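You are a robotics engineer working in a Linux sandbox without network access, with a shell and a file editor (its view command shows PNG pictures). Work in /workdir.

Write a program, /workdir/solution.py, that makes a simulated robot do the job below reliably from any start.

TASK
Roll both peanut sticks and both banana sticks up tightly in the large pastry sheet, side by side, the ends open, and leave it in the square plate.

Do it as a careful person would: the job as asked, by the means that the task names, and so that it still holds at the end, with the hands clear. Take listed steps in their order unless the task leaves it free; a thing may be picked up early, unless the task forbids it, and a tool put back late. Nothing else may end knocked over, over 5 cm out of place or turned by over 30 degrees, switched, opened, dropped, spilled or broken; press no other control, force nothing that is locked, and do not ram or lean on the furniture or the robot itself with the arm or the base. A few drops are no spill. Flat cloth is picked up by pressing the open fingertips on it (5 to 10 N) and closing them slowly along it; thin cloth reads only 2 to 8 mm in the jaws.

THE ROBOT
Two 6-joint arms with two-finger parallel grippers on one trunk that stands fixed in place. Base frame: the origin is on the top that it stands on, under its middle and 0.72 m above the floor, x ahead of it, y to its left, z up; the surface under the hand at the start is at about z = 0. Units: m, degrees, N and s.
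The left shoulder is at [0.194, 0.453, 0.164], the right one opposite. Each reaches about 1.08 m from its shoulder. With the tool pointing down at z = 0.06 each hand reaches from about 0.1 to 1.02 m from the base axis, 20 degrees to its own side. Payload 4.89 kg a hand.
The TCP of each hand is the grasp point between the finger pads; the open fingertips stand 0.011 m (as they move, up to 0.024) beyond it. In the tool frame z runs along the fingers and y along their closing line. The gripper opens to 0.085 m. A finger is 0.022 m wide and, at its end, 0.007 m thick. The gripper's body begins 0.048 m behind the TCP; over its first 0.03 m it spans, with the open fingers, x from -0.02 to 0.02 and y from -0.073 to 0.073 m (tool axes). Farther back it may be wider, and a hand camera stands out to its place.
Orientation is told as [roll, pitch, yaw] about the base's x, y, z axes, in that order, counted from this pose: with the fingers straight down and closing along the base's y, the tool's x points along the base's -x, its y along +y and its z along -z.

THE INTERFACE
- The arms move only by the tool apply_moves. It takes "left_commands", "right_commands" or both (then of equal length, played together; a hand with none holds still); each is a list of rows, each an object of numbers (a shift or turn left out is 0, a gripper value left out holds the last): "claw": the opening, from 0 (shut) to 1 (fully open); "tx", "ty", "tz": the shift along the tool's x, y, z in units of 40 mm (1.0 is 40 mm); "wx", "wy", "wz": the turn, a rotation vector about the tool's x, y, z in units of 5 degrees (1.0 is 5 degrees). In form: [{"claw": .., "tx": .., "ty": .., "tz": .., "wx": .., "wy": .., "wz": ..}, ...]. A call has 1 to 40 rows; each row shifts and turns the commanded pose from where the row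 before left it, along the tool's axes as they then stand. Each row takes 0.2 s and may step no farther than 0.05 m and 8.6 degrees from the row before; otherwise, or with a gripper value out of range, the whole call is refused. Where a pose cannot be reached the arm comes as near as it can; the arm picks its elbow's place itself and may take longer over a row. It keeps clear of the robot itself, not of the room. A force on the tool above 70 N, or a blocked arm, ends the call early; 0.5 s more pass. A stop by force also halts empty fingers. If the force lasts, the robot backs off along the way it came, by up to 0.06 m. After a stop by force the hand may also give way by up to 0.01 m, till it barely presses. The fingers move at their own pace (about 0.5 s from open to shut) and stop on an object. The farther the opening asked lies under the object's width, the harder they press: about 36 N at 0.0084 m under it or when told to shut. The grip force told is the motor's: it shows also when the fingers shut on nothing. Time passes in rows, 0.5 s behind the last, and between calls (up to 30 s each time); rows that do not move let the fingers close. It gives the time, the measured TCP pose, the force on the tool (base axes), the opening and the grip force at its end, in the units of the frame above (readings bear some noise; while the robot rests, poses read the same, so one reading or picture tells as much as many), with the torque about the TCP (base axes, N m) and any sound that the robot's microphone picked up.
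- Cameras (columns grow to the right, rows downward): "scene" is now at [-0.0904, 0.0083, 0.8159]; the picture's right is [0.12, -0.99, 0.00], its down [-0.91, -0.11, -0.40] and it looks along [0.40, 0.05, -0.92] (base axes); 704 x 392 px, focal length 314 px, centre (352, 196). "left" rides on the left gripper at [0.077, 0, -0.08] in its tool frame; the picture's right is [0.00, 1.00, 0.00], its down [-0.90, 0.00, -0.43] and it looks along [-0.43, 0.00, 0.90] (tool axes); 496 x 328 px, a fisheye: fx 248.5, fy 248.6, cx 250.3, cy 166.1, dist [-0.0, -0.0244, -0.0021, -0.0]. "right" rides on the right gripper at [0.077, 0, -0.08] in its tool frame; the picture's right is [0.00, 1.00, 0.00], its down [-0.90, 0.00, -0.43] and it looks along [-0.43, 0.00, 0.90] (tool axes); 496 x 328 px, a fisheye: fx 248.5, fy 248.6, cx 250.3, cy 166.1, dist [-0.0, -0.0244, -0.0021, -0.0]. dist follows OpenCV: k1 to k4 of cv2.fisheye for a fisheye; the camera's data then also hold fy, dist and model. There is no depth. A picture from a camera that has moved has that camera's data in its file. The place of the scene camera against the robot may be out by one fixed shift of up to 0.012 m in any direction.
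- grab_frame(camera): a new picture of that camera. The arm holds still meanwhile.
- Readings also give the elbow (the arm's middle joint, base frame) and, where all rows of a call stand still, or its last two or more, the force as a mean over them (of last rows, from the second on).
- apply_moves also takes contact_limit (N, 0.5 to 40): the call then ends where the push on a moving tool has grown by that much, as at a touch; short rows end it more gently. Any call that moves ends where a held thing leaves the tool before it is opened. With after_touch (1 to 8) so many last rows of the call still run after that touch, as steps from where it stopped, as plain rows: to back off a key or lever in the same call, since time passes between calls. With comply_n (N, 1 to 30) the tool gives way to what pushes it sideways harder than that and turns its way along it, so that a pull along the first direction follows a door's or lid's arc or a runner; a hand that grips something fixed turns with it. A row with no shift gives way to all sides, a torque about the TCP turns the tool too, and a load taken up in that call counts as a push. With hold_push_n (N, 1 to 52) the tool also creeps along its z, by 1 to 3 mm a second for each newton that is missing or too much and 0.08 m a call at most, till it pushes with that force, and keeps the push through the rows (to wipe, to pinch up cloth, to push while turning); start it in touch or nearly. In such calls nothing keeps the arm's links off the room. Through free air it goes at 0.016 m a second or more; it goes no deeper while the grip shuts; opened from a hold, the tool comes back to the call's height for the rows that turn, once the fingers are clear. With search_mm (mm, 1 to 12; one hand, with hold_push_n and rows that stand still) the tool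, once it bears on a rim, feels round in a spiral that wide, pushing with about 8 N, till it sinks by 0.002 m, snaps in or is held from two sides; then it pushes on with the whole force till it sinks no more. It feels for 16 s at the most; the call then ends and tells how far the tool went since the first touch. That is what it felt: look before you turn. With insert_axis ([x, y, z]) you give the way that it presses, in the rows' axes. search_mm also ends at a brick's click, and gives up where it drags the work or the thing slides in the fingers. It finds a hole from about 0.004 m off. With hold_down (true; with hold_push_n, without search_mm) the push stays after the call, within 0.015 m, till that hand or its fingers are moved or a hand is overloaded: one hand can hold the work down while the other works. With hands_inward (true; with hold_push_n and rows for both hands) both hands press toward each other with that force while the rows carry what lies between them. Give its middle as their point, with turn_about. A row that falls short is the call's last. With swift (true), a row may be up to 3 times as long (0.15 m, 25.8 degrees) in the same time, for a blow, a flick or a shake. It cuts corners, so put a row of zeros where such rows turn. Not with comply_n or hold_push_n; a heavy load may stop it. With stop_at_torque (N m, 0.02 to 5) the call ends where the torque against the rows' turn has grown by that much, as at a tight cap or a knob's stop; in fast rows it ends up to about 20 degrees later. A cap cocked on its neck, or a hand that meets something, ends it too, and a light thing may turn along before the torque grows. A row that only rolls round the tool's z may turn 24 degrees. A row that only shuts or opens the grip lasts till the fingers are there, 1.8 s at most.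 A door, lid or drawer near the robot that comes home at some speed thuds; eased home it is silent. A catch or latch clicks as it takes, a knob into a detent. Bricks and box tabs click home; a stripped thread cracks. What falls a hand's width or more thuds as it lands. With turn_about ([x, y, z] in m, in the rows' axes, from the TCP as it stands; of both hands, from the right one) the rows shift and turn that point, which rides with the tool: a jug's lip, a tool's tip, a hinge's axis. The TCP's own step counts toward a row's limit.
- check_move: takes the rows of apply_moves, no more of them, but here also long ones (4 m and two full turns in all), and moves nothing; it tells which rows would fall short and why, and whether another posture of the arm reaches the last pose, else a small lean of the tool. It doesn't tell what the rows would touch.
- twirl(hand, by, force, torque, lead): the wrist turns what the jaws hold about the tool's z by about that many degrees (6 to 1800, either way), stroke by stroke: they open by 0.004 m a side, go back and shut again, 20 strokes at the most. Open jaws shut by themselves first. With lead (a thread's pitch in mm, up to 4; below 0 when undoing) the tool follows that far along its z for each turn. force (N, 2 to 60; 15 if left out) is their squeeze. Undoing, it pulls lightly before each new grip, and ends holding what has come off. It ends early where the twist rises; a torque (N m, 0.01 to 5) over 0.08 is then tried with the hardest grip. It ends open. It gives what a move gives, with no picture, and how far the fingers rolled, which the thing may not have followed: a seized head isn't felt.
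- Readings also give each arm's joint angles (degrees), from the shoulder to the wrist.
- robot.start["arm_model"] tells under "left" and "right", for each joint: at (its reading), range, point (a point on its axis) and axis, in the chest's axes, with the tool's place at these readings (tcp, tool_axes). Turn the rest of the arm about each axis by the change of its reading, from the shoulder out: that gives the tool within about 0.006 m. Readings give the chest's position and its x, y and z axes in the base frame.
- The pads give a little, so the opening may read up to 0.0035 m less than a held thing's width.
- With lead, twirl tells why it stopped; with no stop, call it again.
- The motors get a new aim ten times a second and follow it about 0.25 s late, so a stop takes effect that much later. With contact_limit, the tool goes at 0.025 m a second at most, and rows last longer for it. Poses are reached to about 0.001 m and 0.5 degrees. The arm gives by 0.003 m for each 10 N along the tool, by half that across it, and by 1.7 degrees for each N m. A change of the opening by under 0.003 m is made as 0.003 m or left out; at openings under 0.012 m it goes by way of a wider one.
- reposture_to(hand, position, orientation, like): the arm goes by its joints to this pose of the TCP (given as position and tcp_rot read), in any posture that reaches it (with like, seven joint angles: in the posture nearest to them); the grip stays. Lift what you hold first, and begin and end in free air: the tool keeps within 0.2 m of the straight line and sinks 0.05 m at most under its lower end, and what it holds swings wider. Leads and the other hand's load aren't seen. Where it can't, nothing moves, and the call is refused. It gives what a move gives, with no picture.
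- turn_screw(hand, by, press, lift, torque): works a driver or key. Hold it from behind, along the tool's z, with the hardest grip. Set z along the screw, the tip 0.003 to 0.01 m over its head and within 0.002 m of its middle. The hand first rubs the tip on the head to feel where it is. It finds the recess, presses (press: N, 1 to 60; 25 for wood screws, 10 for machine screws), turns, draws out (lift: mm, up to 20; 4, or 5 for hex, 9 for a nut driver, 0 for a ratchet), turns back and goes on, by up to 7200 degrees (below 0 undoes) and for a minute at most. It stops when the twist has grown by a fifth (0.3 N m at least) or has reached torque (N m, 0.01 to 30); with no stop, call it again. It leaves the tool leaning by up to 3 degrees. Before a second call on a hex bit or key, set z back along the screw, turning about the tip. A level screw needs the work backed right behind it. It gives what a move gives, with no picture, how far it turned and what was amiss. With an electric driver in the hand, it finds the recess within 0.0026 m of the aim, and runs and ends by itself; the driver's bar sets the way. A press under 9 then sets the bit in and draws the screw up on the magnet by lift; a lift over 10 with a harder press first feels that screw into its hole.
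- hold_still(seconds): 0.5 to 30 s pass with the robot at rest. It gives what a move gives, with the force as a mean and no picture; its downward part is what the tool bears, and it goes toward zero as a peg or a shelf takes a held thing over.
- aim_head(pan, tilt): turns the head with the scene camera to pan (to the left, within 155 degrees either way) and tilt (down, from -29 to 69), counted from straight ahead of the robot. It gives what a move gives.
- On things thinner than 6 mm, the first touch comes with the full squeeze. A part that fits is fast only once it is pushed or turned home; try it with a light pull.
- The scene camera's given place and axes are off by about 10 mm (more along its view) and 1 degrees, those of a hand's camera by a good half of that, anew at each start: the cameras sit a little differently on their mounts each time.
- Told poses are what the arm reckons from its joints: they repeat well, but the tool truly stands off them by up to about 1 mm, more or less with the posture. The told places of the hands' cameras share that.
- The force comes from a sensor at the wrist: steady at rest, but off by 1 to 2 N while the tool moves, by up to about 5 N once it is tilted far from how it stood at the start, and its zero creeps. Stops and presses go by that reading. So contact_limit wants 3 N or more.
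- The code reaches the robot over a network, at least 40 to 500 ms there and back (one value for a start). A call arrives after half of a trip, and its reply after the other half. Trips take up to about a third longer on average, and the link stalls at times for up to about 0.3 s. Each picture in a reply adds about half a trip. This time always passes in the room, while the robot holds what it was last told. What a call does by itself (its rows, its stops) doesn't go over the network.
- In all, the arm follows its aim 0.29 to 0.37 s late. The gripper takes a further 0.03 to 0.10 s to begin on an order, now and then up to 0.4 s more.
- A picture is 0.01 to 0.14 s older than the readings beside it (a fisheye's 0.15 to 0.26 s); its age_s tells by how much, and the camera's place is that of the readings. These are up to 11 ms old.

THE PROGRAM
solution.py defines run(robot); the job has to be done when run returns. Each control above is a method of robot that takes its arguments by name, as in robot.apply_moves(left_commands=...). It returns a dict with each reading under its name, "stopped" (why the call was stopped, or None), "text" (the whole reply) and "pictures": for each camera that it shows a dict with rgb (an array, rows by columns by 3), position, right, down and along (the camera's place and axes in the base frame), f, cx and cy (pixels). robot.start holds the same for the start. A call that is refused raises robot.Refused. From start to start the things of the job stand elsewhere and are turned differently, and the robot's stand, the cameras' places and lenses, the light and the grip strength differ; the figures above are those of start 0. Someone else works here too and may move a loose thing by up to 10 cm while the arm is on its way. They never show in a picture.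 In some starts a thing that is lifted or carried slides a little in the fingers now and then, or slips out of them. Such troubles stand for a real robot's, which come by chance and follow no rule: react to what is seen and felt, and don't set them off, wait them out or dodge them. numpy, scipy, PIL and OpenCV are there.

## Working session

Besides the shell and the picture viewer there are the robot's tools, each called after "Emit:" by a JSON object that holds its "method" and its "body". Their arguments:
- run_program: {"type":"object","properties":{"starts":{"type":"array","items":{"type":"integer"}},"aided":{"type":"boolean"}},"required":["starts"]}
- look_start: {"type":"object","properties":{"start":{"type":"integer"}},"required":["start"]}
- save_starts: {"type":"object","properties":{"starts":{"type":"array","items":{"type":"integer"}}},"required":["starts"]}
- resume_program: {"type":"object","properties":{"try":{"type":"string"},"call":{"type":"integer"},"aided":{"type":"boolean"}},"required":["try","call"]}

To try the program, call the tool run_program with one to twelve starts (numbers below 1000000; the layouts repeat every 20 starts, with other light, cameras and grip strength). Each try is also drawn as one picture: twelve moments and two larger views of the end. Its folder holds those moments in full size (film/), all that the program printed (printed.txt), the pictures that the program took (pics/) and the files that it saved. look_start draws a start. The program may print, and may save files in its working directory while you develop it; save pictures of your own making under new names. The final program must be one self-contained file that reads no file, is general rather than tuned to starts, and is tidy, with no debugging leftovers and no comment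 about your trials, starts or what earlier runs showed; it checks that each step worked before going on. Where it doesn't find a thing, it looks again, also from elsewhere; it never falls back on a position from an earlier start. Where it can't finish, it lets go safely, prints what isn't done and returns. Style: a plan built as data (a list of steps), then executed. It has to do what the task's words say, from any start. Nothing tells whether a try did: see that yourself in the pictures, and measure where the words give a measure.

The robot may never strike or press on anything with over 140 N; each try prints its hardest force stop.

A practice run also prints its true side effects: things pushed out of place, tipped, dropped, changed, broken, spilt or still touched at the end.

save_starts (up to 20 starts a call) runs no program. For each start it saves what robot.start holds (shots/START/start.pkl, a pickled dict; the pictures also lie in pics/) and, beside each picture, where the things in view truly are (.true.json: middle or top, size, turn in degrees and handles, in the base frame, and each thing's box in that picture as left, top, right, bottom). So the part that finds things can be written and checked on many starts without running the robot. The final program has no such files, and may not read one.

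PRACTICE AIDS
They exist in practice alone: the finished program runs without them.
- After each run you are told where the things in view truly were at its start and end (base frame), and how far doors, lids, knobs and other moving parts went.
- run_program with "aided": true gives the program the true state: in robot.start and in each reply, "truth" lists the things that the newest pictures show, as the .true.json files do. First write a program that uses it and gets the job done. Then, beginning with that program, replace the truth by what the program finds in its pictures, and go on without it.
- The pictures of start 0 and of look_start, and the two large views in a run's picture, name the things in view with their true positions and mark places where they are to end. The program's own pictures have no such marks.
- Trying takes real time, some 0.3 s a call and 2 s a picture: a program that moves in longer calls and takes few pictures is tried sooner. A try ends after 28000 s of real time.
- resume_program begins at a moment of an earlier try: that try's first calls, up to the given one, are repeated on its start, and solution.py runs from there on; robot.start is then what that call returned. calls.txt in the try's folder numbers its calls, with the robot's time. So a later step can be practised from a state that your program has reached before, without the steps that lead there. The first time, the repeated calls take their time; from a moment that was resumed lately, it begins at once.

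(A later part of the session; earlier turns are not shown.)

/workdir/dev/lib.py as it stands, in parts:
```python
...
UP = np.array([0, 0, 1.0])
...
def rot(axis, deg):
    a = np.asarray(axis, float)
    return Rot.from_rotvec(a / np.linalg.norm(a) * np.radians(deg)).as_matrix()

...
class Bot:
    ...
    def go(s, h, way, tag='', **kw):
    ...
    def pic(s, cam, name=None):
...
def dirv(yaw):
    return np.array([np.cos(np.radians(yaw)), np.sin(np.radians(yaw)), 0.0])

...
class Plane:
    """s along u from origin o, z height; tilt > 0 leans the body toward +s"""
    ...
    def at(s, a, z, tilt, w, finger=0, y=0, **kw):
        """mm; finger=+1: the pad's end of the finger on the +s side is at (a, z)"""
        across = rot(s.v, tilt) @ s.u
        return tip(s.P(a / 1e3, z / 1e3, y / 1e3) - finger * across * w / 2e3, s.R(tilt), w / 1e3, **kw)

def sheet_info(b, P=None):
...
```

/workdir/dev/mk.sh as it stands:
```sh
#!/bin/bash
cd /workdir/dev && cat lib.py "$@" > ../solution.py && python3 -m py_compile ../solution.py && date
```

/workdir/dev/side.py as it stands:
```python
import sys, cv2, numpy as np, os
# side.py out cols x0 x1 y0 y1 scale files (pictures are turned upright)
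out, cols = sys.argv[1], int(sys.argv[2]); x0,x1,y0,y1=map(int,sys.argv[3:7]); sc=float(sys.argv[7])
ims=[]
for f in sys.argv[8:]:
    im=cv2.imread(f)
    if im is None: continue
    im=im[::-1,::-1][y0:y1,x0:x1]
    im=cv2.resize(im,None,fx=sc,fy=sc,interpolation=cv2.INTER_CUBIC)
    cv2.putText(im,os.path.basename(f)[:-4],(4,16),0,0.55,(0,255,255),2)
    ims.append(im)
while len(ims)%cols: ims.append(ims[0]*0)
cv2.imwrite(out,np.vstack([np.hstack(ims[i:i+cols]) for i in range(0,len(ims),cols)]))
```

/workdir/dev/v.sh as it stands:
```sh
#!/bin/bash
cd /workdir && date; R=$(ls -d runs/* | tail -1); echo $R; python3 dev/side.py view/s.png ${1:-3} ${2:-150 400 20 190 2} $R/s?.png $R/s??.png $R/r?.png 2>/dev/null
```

Emit:
{"method": "resume_program", "body": {"try": "runs/005_start3", "call": 19, "aided": true}}

```text
start 3: the program ran to its end; ended at 54 s after 16 calls; force stops 1, the hardest at 70 N; side effects: none; picture: runs/008_start3/film.png
truly, at the start (base frame, m): plate top [0.48, -0.201, 0.004], turned 90.0 degrees; large pastry sheet middle [0.25, 0.001, 0.008], its own corners [[0.15, 0.062, 0.008], [0.152, -0.063, 0.008], [0.35, -0.06, 0.008], [0.348, 0.065, 0.008]], 100% lying open; peanut stick middle [0.235, 0.275, 0.012], turned 3.0 degrees; peanut stick middle [0.237, 0.234, 0.012], turned 3.0 degrees; banana stick middle [0.24, 0.193, 0.012], turned 3.0 degrees; banana stick middle [0.242, 0.152, 0.012], turned 3.0 degrees; wide bowl middle [0.462, 0.023, 0.041], turned 90.0 degrees; peanut roll middle [0.538, -0.141, 0.011], turned 126.0 degrees; pastry wrapper middle [0.483, 0.01, 0.011], its own corners [[0.51, -0.009, 0.022], [0.496, 0.035, 0.009], [0.455, 0.027, 0.008], [0.466, -0.011, 0.01]], 100% lying open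; peanut roll middle [0.53, -0.147, 0.009], turned 123.0 degrees; pastry wrapper middle [0.475, -0.001, 0.008], its own corners [[0.499, -0.017, 0.019], [0.501, 0.021, 0.006], [0.445, 0.015, 0.005], [0.454, -0.022, 0.01]], 100% lying open; pastry wrapper middle [0.48, 0.016, 0.009], its own corners [[0.514, -0.002, 0.023], [0.493, 0.041, 0.008], [0.448, 0.034, 0.006], [0.462, -0.008, 0.008]], 100% lying open; peanut roll middle [0.521, -0.154, 0.009], turned 123.0 degrees; pastry wrapper middle [0.498, 0.038, 0.01], its own corners [[0.517, 0.018, 0.02], [0.508, 0.061, 0.027], [0.481, 0.057, 0.004], [0.481, 0.012, 0.004]], 93% lying open; pastry wrapper middle [0.484, 0.023, 0.008], its own corners [[0.517, 0.007, 0.022], [0.499, 0.046, 0.011], [0.452, 0.038, 0.006], [0.464, -0.001, 0.008]], 100% lying open; peanut roll middle [0.619, 0.031, 0.009], turned 106.0 degrees
truly, at the end (base frame, m): plate top [0.48, -0.201, 0.004], turned 90.0 degrees; large pastry sheet middle [0.25, 0.001, 0.009], its own corners [[0.15, 0.061, 0.008], [0.156, -0.058, 0.026], [0.35, -0.06, 0.008], [0.348, 0.065, 0.008]], 100% lying open; peanut stick middle [0.236, 0.0, 0.033], turned -89.0 degrees; peanut stick middle [0.219, 0.0, 0.033], turned -89.0 degrees; banana stick middle [0.236, 0.001, 0.017], turned -90.0 degrees; banana stick middle [0.219, 0.001, 0.017], turned -90.0 degrees; filling tray middle [0.239, 0.213, 0.006], turned -87.0 degrees; rolling board middle [0.25, 0.001, 0.004], turned -89.0 degrees; wide bowl middle [0.462, 0.023, 0.041], turned 90.0 degrees; pastry wrapper middle [0.462, 0.014, 0.01], its own corners [[0.491, 0.004, 0.012], [0.475, 0.04, 0.008], [0.436, 0.027, 0.006], [0.453, -0.016, 0.01]], 100% lying open; pastry wrapper middle [0.466, 0.003, 0.009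], its own corners [[0.494, -0.014, 0.015], [0.487, 0.025, 0.008], [0.439, 0.019, 0.005], [0.443, -0.019, 0.01]], 100% lying open; pastry wrapper middle [0.469, 0.016, 0.01], its own corners [[0.505, 0.012, 0.014], [0.477, 0.047, 0.006], [0.435, 0.021, 0.006], [0.457, -0.016, 0.01]], 100% lying open; pastry wrapper middle [0.475, -0.001, 0.008], its own corners [[0.499, -0.017, 0.019], [0.501, 0.021, 0.006], [0.445, 0.015, 0.005], [0.454, -0.022, 0.01]], 100% lying open; ribbed bowl middle [0.47, 0.179, 0.041], turned 90.0 degrees; pastry wrapper middle [0.48, 0.016, 0.009], its own corners [[0.514, -0.002, 0.023], [0.493, 0.041, 0.008], [0.448, 0.034, 0.006], [0.462, -0.008, 0.008]], 100% lying open; pastry wrapper middle [0.483, 0.01, 0.011], its own corners [[0.51, -0.009, 0.022], [0.496, 0.035, 0.009], [0.455, 0.027, 0.008], [0.466, -0.011, 0.01]], 100% lying open
 -1, 33, -89.0, 0), ('b', 85, 0, 17, -90.0, 1), ('b', 68, 0, 17, -90.0, 0)]
edge -0.011347591652119914 face 60.24489126862716
[3] press right rows=4 t=44.1 real=12.7 p=[ 0.1543 -0.0002  0.0324] err=[-0.   0.3  1.4] rot=[-4.3, -0.3, 90.9] F=[-1.2, -0.3, 3.4] w=0.017 gf=0.1 stop=None pics=[]
[4] half right rows=4 t=44.9 real=11.8 p=[ 1.543e-01 -1.000e-04  3.260e-02] err=[-6.   0.3  1.1] rot=[-4.2, -0.1, 90.9] F=[0.7, 0.2, 1.0] w=0.0144 gf=0.1 stop=stopped in row 2 (right hand): the force on the tool passed its limit at 70 N (the readings are from after the stop); the commanded pose is now the measured one pics=[]
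[5] pic left s1 real=2.3
    sheet [[0, 63, 8], [0, -62, 8], [198, -63, 8], [198, 62, 8]] top 0.008 open 1.0
     [('p', 85, -1, 33, -89.0, 0), ('p', 68, -1, 33, -89.0, 0), ('b', 85, 0, 17, -90.0, 0), ('b', 68, 0, 17, -90.0, 0)]
[6] pic right r1 real=2.9
[7] shut right rows=3 t=46.6 real=18.1 p=[ 0.1635 -0.0008  0.033 ] err=[ 0.2 -0.4  1.5] rot=[-4.2, -0.1, 90.9] F=[-0.8, 0.4, 5.3] w=0.0 gf=31.8 stop=None pics=[]
[8] pic left s2 real=2.2
    sheet [[0, 61, 8], [9, -55, 32], [198, -63, 8], [198, 62, 8]] top 0.032 open 0.99
     [('p', 85, -1, 33, -89.0, 0), ('p', 69, -1, 33, -89.0, 0), ('b', 85, 0, 17, -90.0, 0), ('b', 68, 0, 17, -90.0, 0)]
[9] pic right r2 real=2.8
[10] lift right rows=6 t=48.9 real=14.5 p=[ 0.1948 -0.0003  0.0746] err=[ 0.  -0.4  0.6] rot=[-4.2, -0.2, 91.0] F=[0.3, 0.4, 0.4] w=0.0 gf=31.0 stop=None pics=[]
[11] pic left s3 real=0.9
    sheet [[0, 62, 8], [4, -58, 26], [198, -63, 8], [198, 62, 8]] top 0.026 open 1.0
     [('p', 85, -1, 33, -89.0, 0), ('p', 69, -1, 33, -89.0, 0), ('b', 85, 0, 17, -90.0, 0), ('b', 68, 0, 17, -90.0, 0)]
[12] over right rows=6 t=51.0 real=2.2 p=[0.2382 0.0009 0.0652] err=[-0.   0.1  0.6] rot=[43.7, -0.3, 91.0] F=[1.1, -1.0, -1.8] w=0.0 gf=31.0 stop=None pics=[]
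[13] pic left s4 real=0.6
    sheet [[0, 62, 8], [4, -58, 26], [198, -63, 8], [198, 62, 8]] top 0.026 open 1.0
     [('p', 85, -1, 33, -89.0, 0), ('p', 69, -1, 33, -89.0, 0), ('b', 85, 0, 17, -90.0, 0), ('b', 68, 0, 17, -90.0, 0)]
[14] release right rows=9 t=53.6 real=4.2 p=[0.2668 0.0007 0.1222] err=[ 0.9 -0.6  0.7] rot=[19.9, -0.3, 91.0] F=[0.9, -0.5, -1.4] w=0.0081 gf=0.0 stop=None pics=[]
[15] pic left s5 real=0.6
    sheet [[0, 62, 8], [4, -58, 26], [198, -63, 8], [198, 62, 8]] top 0.026 open 1.0
     [('p', 85, -1, 33, -89.0, 0), ('p', 68, -1, 33, -89.0, 0), ('b', 85, 0, 17, -90.0, 0), ('b', 68, 0, 17, -90.0, 0)]
[16] pic right r5 real=0.8
```

```bash
/workdir/dev/v.sh; cd /workdir; head -12 $(ls -d runs/* | tail -1)/printed.txt | cut -c1-200 | grep -v "] pic"
```

```text
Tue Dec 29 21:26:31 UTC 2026
runs/008_start3
[1] drag right rows=9 t=42.4 real=19.8 p=[ 1.88e-01 -1.00e-04  3.86e-02] err=[-0.  -0.1 -0.8] rot=[-0.2, 0.0, 90.9] F=[0.8, 0.5, 0.4] w=0.02 gf=0.0 stop=None pics=[]
    sheet [[0, 63, 8], [0, -62, 8], [198, -63, 8], [198, 62, 8]] top 0.008 open 1.0
     [('p', 85, -1, 33, -89.0, 1), ('p', 69, -1, 33, -89.0, 0), ('b', 85, 0, 17, -90.0, 1), ('b', 68, 0, 17, -90.0, 0)]
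edge -0.011347591652119914 face 60.24489126862716
[3] press right rows=4 t=44.1 real=12.7 p=[ 0.1543 -0.0002  0.0324] err=[-0.   0.3  1.4] rot=[-4.3, -0.3, 90.9] F=[-1.2, -0.3, 3.4] w=0.017 gf=0.1 stop=None pics=[]
[4] half right rows=4 t=44.9 real=11.8 p=[ 1.543e-01 -1.000e-04  3.260e-02] err=[-6.   0.3  1.1] rot=[-4.2, -0.1, 90.9] F=[0.7, 0.2, 1.0] w=0.0144 gf=0.1 stop=stopped in row 2 (right hand): the force 
    sheet [[0, 63, 8], [0, -62, 8], [198, -63, 8], [198, 62, 8]] top 0.008 open 1.0
     [('p', 85, -1, 33, -89.0, 0), ('p', 68, -1, 33, -89.0, 0), ('b', 85, 0, 17, -90.0, 0), ('b', 68, 0, 17, -90.0, 0)]
[7] shut right rows=3 t=46.6 real=18.1 p=[ 0.1635 -0.0008  0.033 ] err=[ 0.2 -0.4  1.5] rot=[-4.2, -0.1, 90.9] F=[-0.8, 0.4, 5.3] w=0.0 gf=31.8 stop=None pics=[]
```

View /workdir/view/s.png

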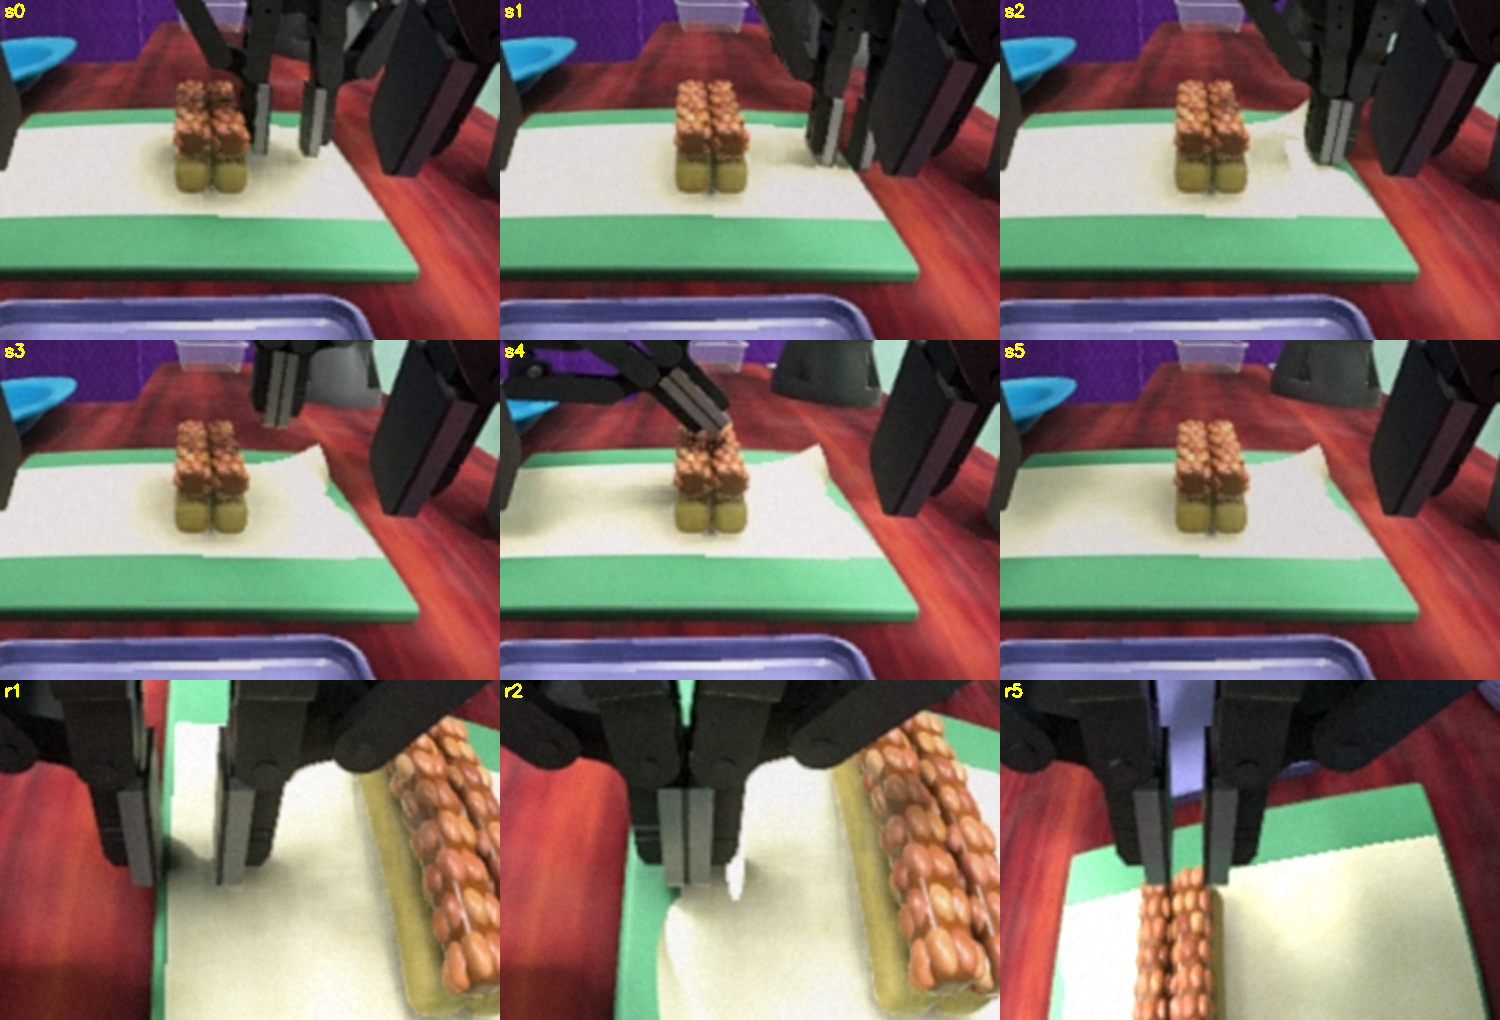

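```bash
cd /workdir/dev && cat > e8.py <<'EOF'
def run(robot):
    b = Bot(robot)
    c = np.array([0.25, 0.001, 0.008]); yaw = 0.9
    P = Plane(c - dirv(yaw) * 0.099, yaw)
    def look(n):
        b.pic('left', 's' + n); sheet_info(b, P)
    # bare board
    b.go('right', [P.at(22, 30, 0, 20, y=-80), P.at(22, 12, 0, 20, y=-80), P.at(22, 6.5, 0, 20, y=-80, step=0.003), dict(n=1)], 'board')
    b.go('right', [P.at(30, 6.5, 0, 20, y=-80, step=0.003)], 'board slide')
    b.go('right', [P.at(30, 60, 0, 20, y=-80), P.at(130, 60, 0, 20, y=-40), P.at(130, 13, 0, 20), P.at(130, 6.5, 0, 20, step=0.003), dict(n=1)], 'sheet')
    b.go('right', [P.at(138, 6.5, 0, 20, step=0.003)], 'sheet slide')
    look('0')
    b.go('right', [P.at(138, 4, 0, 20, step=0.003), P.at(146, 4, 0, 20, step=0.003)], 'sheet slide hard')
    look('1')
    b.go('right', [P.at(146, 14, 0, 20), P.at(140, 14, -12, 20, -1), P.at(140, 7, -12, 20, -1, step=0.004), P.at(148, 7, -12, 20, -1, step=0.003)], 'tilt slide (back corner leads)')
    look('2')
    b.go('right', [P.at(148, 16, -12, 20, -1), P.at(160, 16, 12, 20, 1), P.at(160, 8.4, 12, 20, 1, step=0.004), P.at(168, 8.4, 12, 20, 1, step=0.003)], 'tilt slide 2')
    look('3')
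EOF
./mk.sh e8.py
```

```text
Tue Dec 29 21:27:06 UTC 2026
```

Emit:
{"method": "resume_program", "body": {"try": "runs/005_start3", "call": 19, "aided": true}}

```text
start 3: the program ran to its end; ended at 55 s after 11 calls; force stops 0; side effects: big wrapper is still touched; picture: runs/009_start3/film.png
truly, at the start (base frame, m): plate top [0.48, -0.201, 0.004], turned 90.0 degrees; large pastry sheet middle [0.25, 0.001, 0.008], its own corners [[0.15, 0.062, 0.008], [0.152, -0.063, 0.008], [0.35, -0.06, 0.008], [0.348, 0.065, 0.008]], 100% lying open; peanut stick middle [0.235, 0.275, 0.012], turned 3.0 degrees; peanut stick middle [0.237, 0.234, 0.012], turned 3.0 degrees; banana stick middle [0.24, 0.193, 0.012], turned 3.0 degrees; banana stick middle [0.242, 0.152, 0.012], turned 3.0 degrees; wide bowl middle [0.462, 0.023, 0.041], turned 90.0 degrees; peanut roll middle [0.538, -0.141, 0.011], turned 126.0 degrees; pastry wrapper middle [0.483, 0.01, 0.011], its own corners [[0.51, -0.009, 0.022], [0.496, 0.035, 0.009], [0.455, 0.027, 0.008], [0.466, -0.011, 0.01]], 100% lying open; peanut roll middle [0.53, -0.147, 0.009], turned 123.0 degrees; pastry wrapper middle [0.475, -0.001, 0.008], its own corners [[0.499, -0.017, 0.019], [0.501, 0.021, 0.006], [0.445, 0.015, 0.005], [0.454, -0.022, 0.01]], 100% lying open; pastry wrapper middle [0.48, 0.016, 0.009], its own corners [[0.514, -0.002, 0.023], [0.493, 0.041, 0.008], [0.448, 0.034, 0.006], [0.462, -0.008, 0.008]], 100% lying open; peanut roll middle [0.521, -0.154, 0.009], turned 123.0 degrees; pastry wrapper middle [0.498, 0.038, 0.01], its own corners [[0.517, 0.018, 0.02], [0.508, 0.061, 0.027], [0.481, 0.057, 0.004], [0.481, 0.012, 0.004]], 93% lying open; pastry wrapper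 middle [0.484, 0.023, 0.008], its own corners [[0.517, 0.007, 0.022], [0.499, 0.046, 0.011], [0.452, 0.038, 0.006], [0.464, -0.001, 0.008]], 100% lying open; peanut roll middle [0.619, 0.031, 0.009], turned 106.0 degrees
truly, at the end (base frame, m): plate top [0.48, -0.201, 0.004], turned 90.0 degrees; large pastry sheet middle [0.252, 0.002, 0.008], its own corners [[0.152, 0.062, 0.008], [0.155, -0.063, 0.008], [0.352, -0.059, 0.008], [0.35, 0.066, 0.008]], 100% lying open; peanut stick middle [0.238, 0.0, 0.033], turned -89.0 degrees; peanut stick middle [0.221, 0.0, 0.033], turned -89.0 degrees; banana stick middle [0.238, 0.002, 0.017], turned -89.0 degrees; banana stick middle [0.221, 0.001, 0.017], turned -89.0 degrees; rolling board middle [0.25, 0.001, 0.004], turned -89.0 degrees; filling tray middle [0.239, 0.213, 0.006], turned -87.0 degrees; wide bowl middle [0.464, 0.023, 0.041], turned 90.0 degrees; ribbed bowl middle [0.47, 0.179, 0.041], turned 90.0 degrees; square plate middle [0.48, -0.201, 0.018], turned 90.0 degrees; container lid middle [0.636, 0.037, 0.003], turned 88.0 degrees; water tub middle [0.597, 0.215, 0.038], turned 90.0 degrees
[1] board right rows=7 t=42.0 real=6.9 p=[ 0.1747 -0.0807  0.0321] err=[ 0.4 -0.5  1.2] rot=[-0.1, 0.0, 90.9] F=[-1.6, -1.8, 7.9] w=0.0204 gf=0.7 stop=None pics=[]
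[2] board slide right rows=3 t=43.3 real=10.0 p=[ 0.181 -0.08   0.032] err=[-1.3  0.1  1.1] rot=[0.2, -0.1, 90.9] F=[-7.1, -0.7, 8.2] w=0.0207 gf=3.1 stop=None pics=[]
[3] sheet right rows=11 t=46.2 real=16.6 p=[0.2817 0.0015 0.0331] err=[0.7 0.  2.2] rot=[-0.2, -0.2, 90.9] F=[0.5, -0.5, 4.8] w=0.02 gf=0.0 stop=None pics=[]
[4] sheet slide right rows=3 t=47.5 real=14.6 p=[0.2895 0.0013 0.0331] err=[ 0.5 -0.3  2.2] rot=[-0.2, -0.2, 91.0] F=[-0.9, -0.6, 4.2] w=0.0207 gf=1.6 stop=None pics=[]
[5] pic left s0 real=2.4
    sheet [[0, 63, 8], [0, -62, 8], [198, -63, 8], [198, 62, 8]] top 0.008 open 1.0
     [('p', 85, -1, 33, -89.0, 0), ('p', 68, -1, 33, -89.0, 0), ('b', 85, 0, 17, -89.0, 0), ('b', 68, 0, 17, -89.0, 0)]
[6] sheet slide hard right rows=4 t=49.9 real=22.1 p=[0.2981 0.0011 0.0332] err=[ 1.1 -0.6  4.8] rot=[0.1, -0.1, 91.0] F=[-2.9, -4.3, 16.7] w=0.02 gf=1.0 stop=None pics=[]
[7] pic left s1 real=1.8
    sheet [[2, 63, 8], [2, -62, 8], [200, -62, 8], [200, 63, 8]] top 0.009 open 1.0
     [('p', 86, -1, 33, -89.0, 0), ('p', 70, -1, 33, -89.0, 0), ('b', 86, 0, 17, -89.0, 0), ('b', 70, 0, 17, -89.0, 0)]
[8] tilt slide (back corner leads) right rows=8 t=52.4 real=29.7 p=[0.3038 0.002  0.036 ] err=[0.1 0.2 3.1] rot=[-12.2, -0.3, 91.0] F=[4.1, 6.1, -4.3] w=0.0196 gf=0.1 stop=None pics=[]
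[9] pic left s2 real=1.8
    sheet [[2, 63, 8], [3, -62, 8], [200, -62, 8], [200, 63, 8]] top 0.009 open 1.0
     [('p', 87, -1, 33, -89.0, 0), ('p', 70, -1, 33, -89.0, 0), ('b', 87, 1, 17, -89.0, 0), ('b', 70, 0, 17, -89.0, 0)]
[10] tilt slide 2 right rows=9 t=55.0 real=33.4 p=[0.3146 0.0013 0.0351] err=[ 0.3 -0.7  0.8] rot=[11.9, -0.4, 91.1] F=[-1.2, 0.0, 1.6] w=0.0196 gf=0.1 stop=None pics=[]
[11] pic left s3 real=3.5
    sheet [[2, 63, 8], [3, -62, 8], [200, -62, 8], [200, 63, 8]] top 0.009 open 1.0
     [('p', 87, -1, 33, -89.0, 0), ('p', 70, -1, 33, -89.0, 0), ('b', 87, 1, 17, -89.0, 0), ('b', 70, 0, 17, -89.0, 0)]
```

```bash
/workdir/dev/v.sh; cd /workdir; head -12 $(ls -d runs/* | tail -1)/printed.txt | cut -c1-200 | grep -v "] pic"
```

```text
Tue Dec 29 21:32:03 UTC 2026
runs/009_start3
[1] board right rows=7 t=42.0 real=6.9 p=[ 0.1747 -0.0807  0.0321] err=[ 0.4 -0.5  1.2] rot=[-0.1, 0.0, 90.9] F=[-1.6, -1.8, 7.9] w=0.0204 gf=0.7 stop=None pics=[]
[2] board slide right rows=3 t=43.3 real=10.0 p=[ 0.181 -0.08   0.032] err=[-1.3  0.1  1.1] rot=[0.2, -0.1, 90.9] F=[-7.1, -0.7, 8.2] w=0.0207 gf=3.1 stop=None pics=[]
[3] sheet right rows=11 t=46.2 real=16.6 p=[0.2817 0.0015 0.0331] err=[0.7 0.  2.2] rot=[-0.2, -0.2, 90.9] F=[0.5, -0.5, 4.8] w=0.02 gf=0.0 stop=None pics=[]
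[4] sheet slide right rows=3 t=47.5 real=14.6 p=[0.2895 0.0013 0.0331] err=[ 0.5 -0.3  2.2] rot=[-0.2, -0.2, 91.0] F=[-0.9, -0.6, 4.2] w=0.0207 gf=1.6 stop=None pics=[]
    sheet [[0, 63, 8], [0, -62, 8], [198, -63, 8], [198, 62, 8]] top 0.008 open 1.0
     [('p', 85, -1, 33, -89.0, 0), ('p', 68, -1, 33, -89.0, 0), ('b', 85, 0, 17, -89.0, 0), ('b', 68, 0, 17, -89.0, 0)]
[6] sheet slide hard right rows=4 t=49.9 real=22.1 p=[0.2981 0.0011 0.0332] err=[ 1.1 -0.6  4.8] rot=[0.1, -0.1, 91.0] F=[-2.9, -4.3, 16.7] w=0.02 gf=1.0 stop=None pics=[]
    sheet [[2, 63, 8], [2, -62, 8], [200, -62, 8], [200, 63, 8]] top 0.009 open 1.0
     [('p', 86, -1, 33, -89.0, 0), ('p', 70, -1, 33, -89.0, 0), ('b', 86, 0, 17, -89.0, 0), ('b', 70, 0, 17, -89.0, 0)]
[8] tilt slide (back corner leads) right rows=8 t=52.4 real=29.7 p=[0.3038 0.002  0.036 ] err=[0.1 0.2 3.1] rot=[-12.2, -0.3, 91.0] F=[4.1, 6.1, -4.3] w=0.0196 gf=0.1 stop=None pics=[]
```

```bash
cd /workdir/dev && cat > e9.py <<'EOF'
def run(robot):
    b = Bot(robot)
    c = np.array([0.25, 0.001, 0.008]); yaw = 0.9
    P = Plane(c - dirv(yaw) * 0.099, yaw)
    def look(n):
        b.pic('right', 'r' + n); sheet_info(b, P)
    b.go('right', [P.at(99, 100, 0, 40), P.at(99, 13, 0, 40), P.at(99, 7.5, 0, 40, step=0.003)], 'down')
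    b.go('right', [dict(n=2)], 'press', hold_push_n=7)
    p, R = b.cmd['right']
    b.go('right', [dict(p=p - P.u * 0.010, n=5)], 'drag 10mm/s', hold_push_n=7)
    look('0')
    p, R = b.cmd['right']
    b.go('right', [dict(p=p - P.u * 0.010, n=1)], 'drag 50mm/s', hold_push_n=7)
    look('1')
    p, R = b.cmd['right']
    b.go('right', [dict(p=p - P.v * 0.010, n=4)], 'drag side', hold_push_n=7)
    look('2')
    p, R = b.cmd['right']
    b.go('right', [dict(R=rot(UP, -20) @ R, n=4)], 'twist', hold_push_n=7)
    look('3')
    b.go('right', [dict(w0=0.04, w=0.03, n=3)], 'close 10', hold_push_n=7)
    look('4')
    b.go('right', [dict(w0=0.03, w=0.045, n=3)], 'open 15', hold_push_n=7)
    look('5')
EOF
./mk.sh e9.py
```

```text
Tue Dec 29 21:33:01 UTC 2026
```

Emit:
{"method": "run_program", "body": {"starts": [3], "aided": true}}

```text
start 3: the program ran to its end; ended at 16 s after 14 calls; force stops 0; side effects: big wrapper is still touched; picture: runs/010_start3/film.png
truly, at the start (base frame, m): plate top [0.48, -0.201, 0.004], turned 90.0 degrees; large pastry sheet middle [0.25, 0.001, 0.008], its own corners [[0.15, 0.062, 0.008], [0.152, -0.063, 0.008], [0.35, -0.06, 0.008], [0.348, 0.065, 0.008]], 100% lying open; peanut stick middle [0.235, 0.275, 0.012], turned 3.0 degrees; peanut stick middle [0.237, 0.234, 0.012], turned 3.0 degrees; banana stick middle [0.24, 0.193, 0.012], turned 3.0 degrees; banana stick middle [0.242, 0.152, 0.012], turned 3.0 degrees; wide bowl middle [0.462, 0.023, 0.041], turned 90.0 degrees; peanut roll middle [0.538, -0.141, 0.011], turned 126.0 degrees; pastry wrapper middle [0.483, 0.01, 0.011], its own corners [[0.51, -0.009, 0.022], [0.496, 0.035, 0.009], [0.455, 0.027, 0.008], [0.466, -0.011, 0.01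]], 100% lying open; peanut roll middle [0.53, -0.147, 0.009], turned 123.0 degrees; pastry wrapper middle [0.475, -0.001, 0.008], its own corners [[0.499, -0.017, 0.019], [0.501, 0.021, 0.006], [0.445, 0.015, 0.005], [0.454, -0.022, 0.01]], 100% lying open; pastry wrapper middle [0.48, 0.016, 0.009], its own corners [[0.514, -0.002, 0.023], [0.493, 0.041, 0.008], [0.448, 0.034, 0.006], [0.462, -0.008, 0.008]], 100% lying open; peanut roll middle [0.521, -0.154, 0.009], turned 123.0 degrees; pastry wrapper middle [0.498, 0.038, 0.01], its own corners [[0.517, 0.018, 0.02], [0.508, 0.061, 0.027], [0.481, 0.057, 0.004], [0.481, 0.012, 0.004]], 93% lying open; pastry wrapper middle [0.484, 0.023, 0.008], its own corners [[0.517, 0.007, 0.022], [0.499, 0.046, 0.011], [0.452, 0.038, 0.006], [0.464, -0.001, 0.008]], 100% lying open; peanut roll middle [0.619, 0.031, 0.009], turned 106.0 degrees
truly, at the end (base frame, m): plate top [0.48, -0.201, 0.004], turned 90.0 degrees; large pastry sheet middle [0.231, -0.009, 0.009], its own corners [[0.161, 0.081, 0.008], [0.121, -0.037, 0.0], [0.303, -0.098, 0.008], [0.34, 0.021, 0.008]], 99% lying open; peanut stick middle [0.235, 0.275, 0.012], turned 3.0 degrees; peanut stick middle [0.237, 0.234, 0.012], turned 3.0 degrees; banana stick middle [0.24, 0.193, 0.012], turned 3.0 degrees; banana stick middle [0.242, 0.152, 0.012], turned 3.0 degrees; rolling board middle [0.25, 0.001, 0.004], turned -89.0 degrees; filling tray middle [0.239, 0.213, 0.006], turned -87.0 degrees; pastry wrapper middle [0.462, 0.014, 0.01], its own corners [[0.491, 0.004, 0.012], [0.475, 0.04, 0.008], [0.436, 0.027, 0.006], [0.453, -0.016, 0.01]], 100% lying open; wide bowl middle [0.462, 0.023, 0.041], turned 90.0 degrees; pastry wrapper middle [0.464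, -0.006, 0.006], its own corners [[0.485, -0.015, 0.007], [0.466, 0.022, 0.004], [0.442, 0.002, 0.004], [0.461, -0.031, 0.019]], 100% lying open; pastry wrapper middle [0.466, 0.003, 0.009], its own corners [[0.494, -0.014, 0.015], [0.487, 0.025, 0.008], [0.439, 0.019, 0.005], [0.443, -0.019, 0.01]], 100% lying open; pastry wrapper middle [0.469, 0.016, 0.01], its own corners [[0.505, 0.012, 0.014], [0.477, 0.047, 0.006], [0.435, 0.021, 0.006], [0.457, -0.016, 0.01]], 100% lying open; pastry wrapper middle [0.475, -0.001, 0.008], its own corners [[0.499, -0.017, 0.019], [0.501, 0.021, 0.006], [0.445, 0.015, 0.005], [0.454, -0.022, 0.01]], 100% lying open; pastry wrapper middle [0.48, 0.016, 0.009], its own corners [[0.514, -0.002, 0.023], [0.493, 0.041, 0.008], [0.448, 0.034, 0.006], [0.462, -0.008, 0.008]], 100% lying open; pastry wrapper middle [0.483, 0.01, 0.011], its own corners [[0.51, -0.009, 0.022], [0.496, 0.035, 0.009], [0.455, 0.027, 0.008], [0.466, -0.011, 0.01]], 100% lying open
 0.0012 0.0313] err=[0.5 0.2 1.2] rot=[-0.1, 0.0, 90.9] F=[-0.4, -1.3, 8.9] w=0.0403 gf=0.3 stop=None pics=[]
[3] drag 10mm/s right rows=5 t=7.5 real=21.4 p=[0.2425 0.0011 0.0316] err=[2.  0.1 0.3] rot=[-0.8, -0.1, 90.7] F=[6.4, 0.3, 8.7] w=0.0381 gf=2.6 stop=None pics=[]
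[4] pic right r0 real=1.7
    sheet [[-3, 63, 8], [-4, -62, 8], [190, -63, 8], [191, 62, 8]] top 0.018 open 1.0
     [('p', 88, 274, 12, 3.0, 0), ('p', 90, 233, 12, 3.0, 0), ('b', 92, 192, 12, 3.0, 0), ('b', 93, 151, 12, 3.0, 0)]
[5] drag 50mm/s right rows=1 t=8.6 real=8.2 p=[0.2317 0.0013 0.0317] err=[-0.8  0.4  0.1] rot=[-0.7, -0.1, 90.7] F=[5.7, 0.2, 6.9] w=0.0381 gf=2.1 stop=None pics=[]
[6] pic right r1 real=1.7
    sheet [[-14, 63, 8], [-14, -62, 8], [179, -63, 8], [180, 62, 8]] top 0.018 open 1.0
     [('p', 88, 274, 12, 3.0, 0), ('p', 90, 233, 12, 3.0, 0), ('b', 92, 192, 12, 3.0, 0), ('b', 93, 151, 12, 3.0, 0)]
[7] drag side right rows=4 t=10.3 real=14.3 p=[ 0.231  -0.0072  0.0317] err=[-0.9  1.5  0. ] rot=[-0.2, -0.5, 90.7] F=[1.4, 6.9, 7.9] w=0.0374 gf=0.8 stop=None pics=[]
[8] pic right r2 real=1.7
    sheet [[-16, 56, 7], [-18, -69, 7], [179, -70, 8], [178, 55, 8]] top 0.017 open 1.0
     [('p', 88, 274, 12, 3.0, 0), ('p', 90, 233, 12, 3.0, 0), ('b', 92, 192, 12, 3.0, 0), ('b', 93, 151, 12, 3.0, 0)]
[9] twist right rows=4 t=11.9 real=16.5 p=[ 0.2302 -0.0098  0.0319] err=[-0.8 -2.6  0.2] rot=[-0.1, 0.1, 70.9] F=[-0.1, -2.2, 7.9] w=0.0374 gf=0.6 stop=None pics=[]
[10] pic right r3 real=1.9
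    sheet [[7, 80, 8], [-33, -38, 0], [152, -102, 8], [192, 18, 8]] top 0.015 open 1.0
     [('p', 88, 274, 12, 3.0, 0), ('p', 90, 233, 12, 3.0, 0), ('b', 92, 192, 12, 3.0, 0), ('b', 93, 151, 12, 3.0, 0)]
[11] close 10 right rows=3 t=13.6 real=16.8 p=[ 0.2301 -0.0094  0.0324] err=[-0.1  0.4  0.5] rot=[0.0, 0.2, 70.9] F=[0.4, -0.5, 4.5] w=0.0307 gf=1.5 stop=None pics=[]
[12] pic right r4 real=1.9
    sheet [[11, 81, 8], [-31, -36, 0], [150, -100, 8], [189, 19, 8]] top 0.021 open 0.99
     [('p', 88, 274, 12, 3.0, 0), ('p', 90, 233, 12, 3.0, 0), ('b', 92, 192, 12, 3.0, 0), ('b', 93, 151, 12, 3.0, 0)]
[13] open 15 right rows=3 t=15.9 real=20.2 p=[ 0.2303 -0.0093  0.0308] err=[ 0.2  0.1 -1.6] rot=[-0.1, 0.3, 71.0] F=[-0.9, -2.8, 7.2] w=0.0455 gf=0.2 stop=None pics=[]
[14] pic right r5 real=2.3
    sheet [[11, 81, 8], [-31, -36, 0], [150, -100, 8], [189, 19, 8]] top 0.021 open 0.99
     [('p', 88, 274, 12, 3.0, 0), ('p', 90, 233, 12, 3.0, 0), ('b', 92, 192, 12, 3.0, 0), ('b', 93, 151, 12, 3.0, 0)]
```

```bash
/workdir/dev/v.sh 3 "0 496 0 328 1"; cd /workdir; cat $(ls -d runs/* | tail -1)/printed.txt | cut -c1-200 | grep -v "] pic" | grep -v "^     \["
```

```text
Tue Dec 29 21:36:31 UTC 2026
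runs/010_start3
[1] down right rows=17 t=4.1 real=8.7 p=[0.2503 0.0011 0.0314] err=[0.3 0.1 1.3] rot=[-0.1, 0.0, 90.9] F=[1.2, 0.0, 3.1] w=0.0403 gf=0.2 stop=None pics=[]
[2] press right rows=2 t=5.2 real=10.0 p=[0.2505 0.0012 0.0313] err=[0.5 0.2 1.2] rot=[-0.1, 0.0, 90.9] F=[-0.4, -1.3, 8.9] w=0.0403 gf=0.3 stop=None pics=[]
[3] drag 10mm/s right rows=5 t=7.5 real=21.4 p=[0.2425 0.0011 0.0316] err=[2.  0.1 0.3] rot=[-0.8, -0.1, 90.7] F=[6.4, 0.3, 8.7] w=0.0381 gf=2.6 stop=None pics=[]
    sheet [[-3, 63, 8], [-4, -62, 8], [190, -63, 8], [191, 62, 8]] top 0.018 open 1.0
[5] drag 50mm/s right rows=1 t=8.6 real=8.2 p=[0.2317 0.0013 0.0317] err=[-0.8  0.4  0.1] rot=[-0.7, -0.1, 90.7] F=[5.7, 0.2, 6.9] w=0.0381 gf=2.1 stop=None pics=[]
    sheet [[-14, 63, 8], [-14, -62, 8], [179, -63, 8], [180, 62, 8]] top 0.018 open 1.0
[7] drag side right rows=4 t=10.3 real=14.3 p=[ 0.231  -0.0072  0.0317] err=[-0.9  1.5  0. ] rot=[-0.2, -0.5, 90.7] F=[1.4, 6.9, 7.9] w=0.0374 gf=0.8 stop=None pics=[]
    sheet [[-16, 56, 7], [-18, -69, 7], [179, -70, 8], [178, 55, 8]] top 0.017 open 1.0
[9] twist right rows=4 t=11.9 real=16.5 p=[ 0.2302 -0.0098  0.0319] err=[-0.8 -2.6  0.2] rot=[-0.1, 0.1, 70.9] F=[-0.1, -2.2, 7.9] w=0.0374 gf=0.6 stop=None pics=[]
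    sheet [[7, 80, 8], [-33, -38, 0], [152, -102, 8], [192, 18, 8]] top 0.015 open 1.0
[11] close 10 right rows=3 t=13.6 real=16.8 p=[ 0.2301 -0.0094  0.0324] err=[-0.1  0.4  0.5] rot=[0.0, 0.2, 70.9] F=[0.4, -0.5, 4.5] w=0.0307 gf=1.5 stop=None pics=[]
    sheet [[11, 81, 8], [-31, -36, 0], [150, -100, 8], [189, 19, 8]] top 0.021 open 0.99
[13] open 15 right rows=3 t=15.9 real=20.2 p=[ 0.2303 -0.0093  0.0308] err=[ 0.2  0.1 -1.6] rot=[-0.1, 0.3, 71.0] F=[-0.9, -2.8, 7.2] w=0.0455 gf=0.2 stop=None pics=[]
    sheet [[11, 81, 8], [-31, -36, 0], [150, -100, 8], [189, 19, 8]] top 0.021 open 0.99
```

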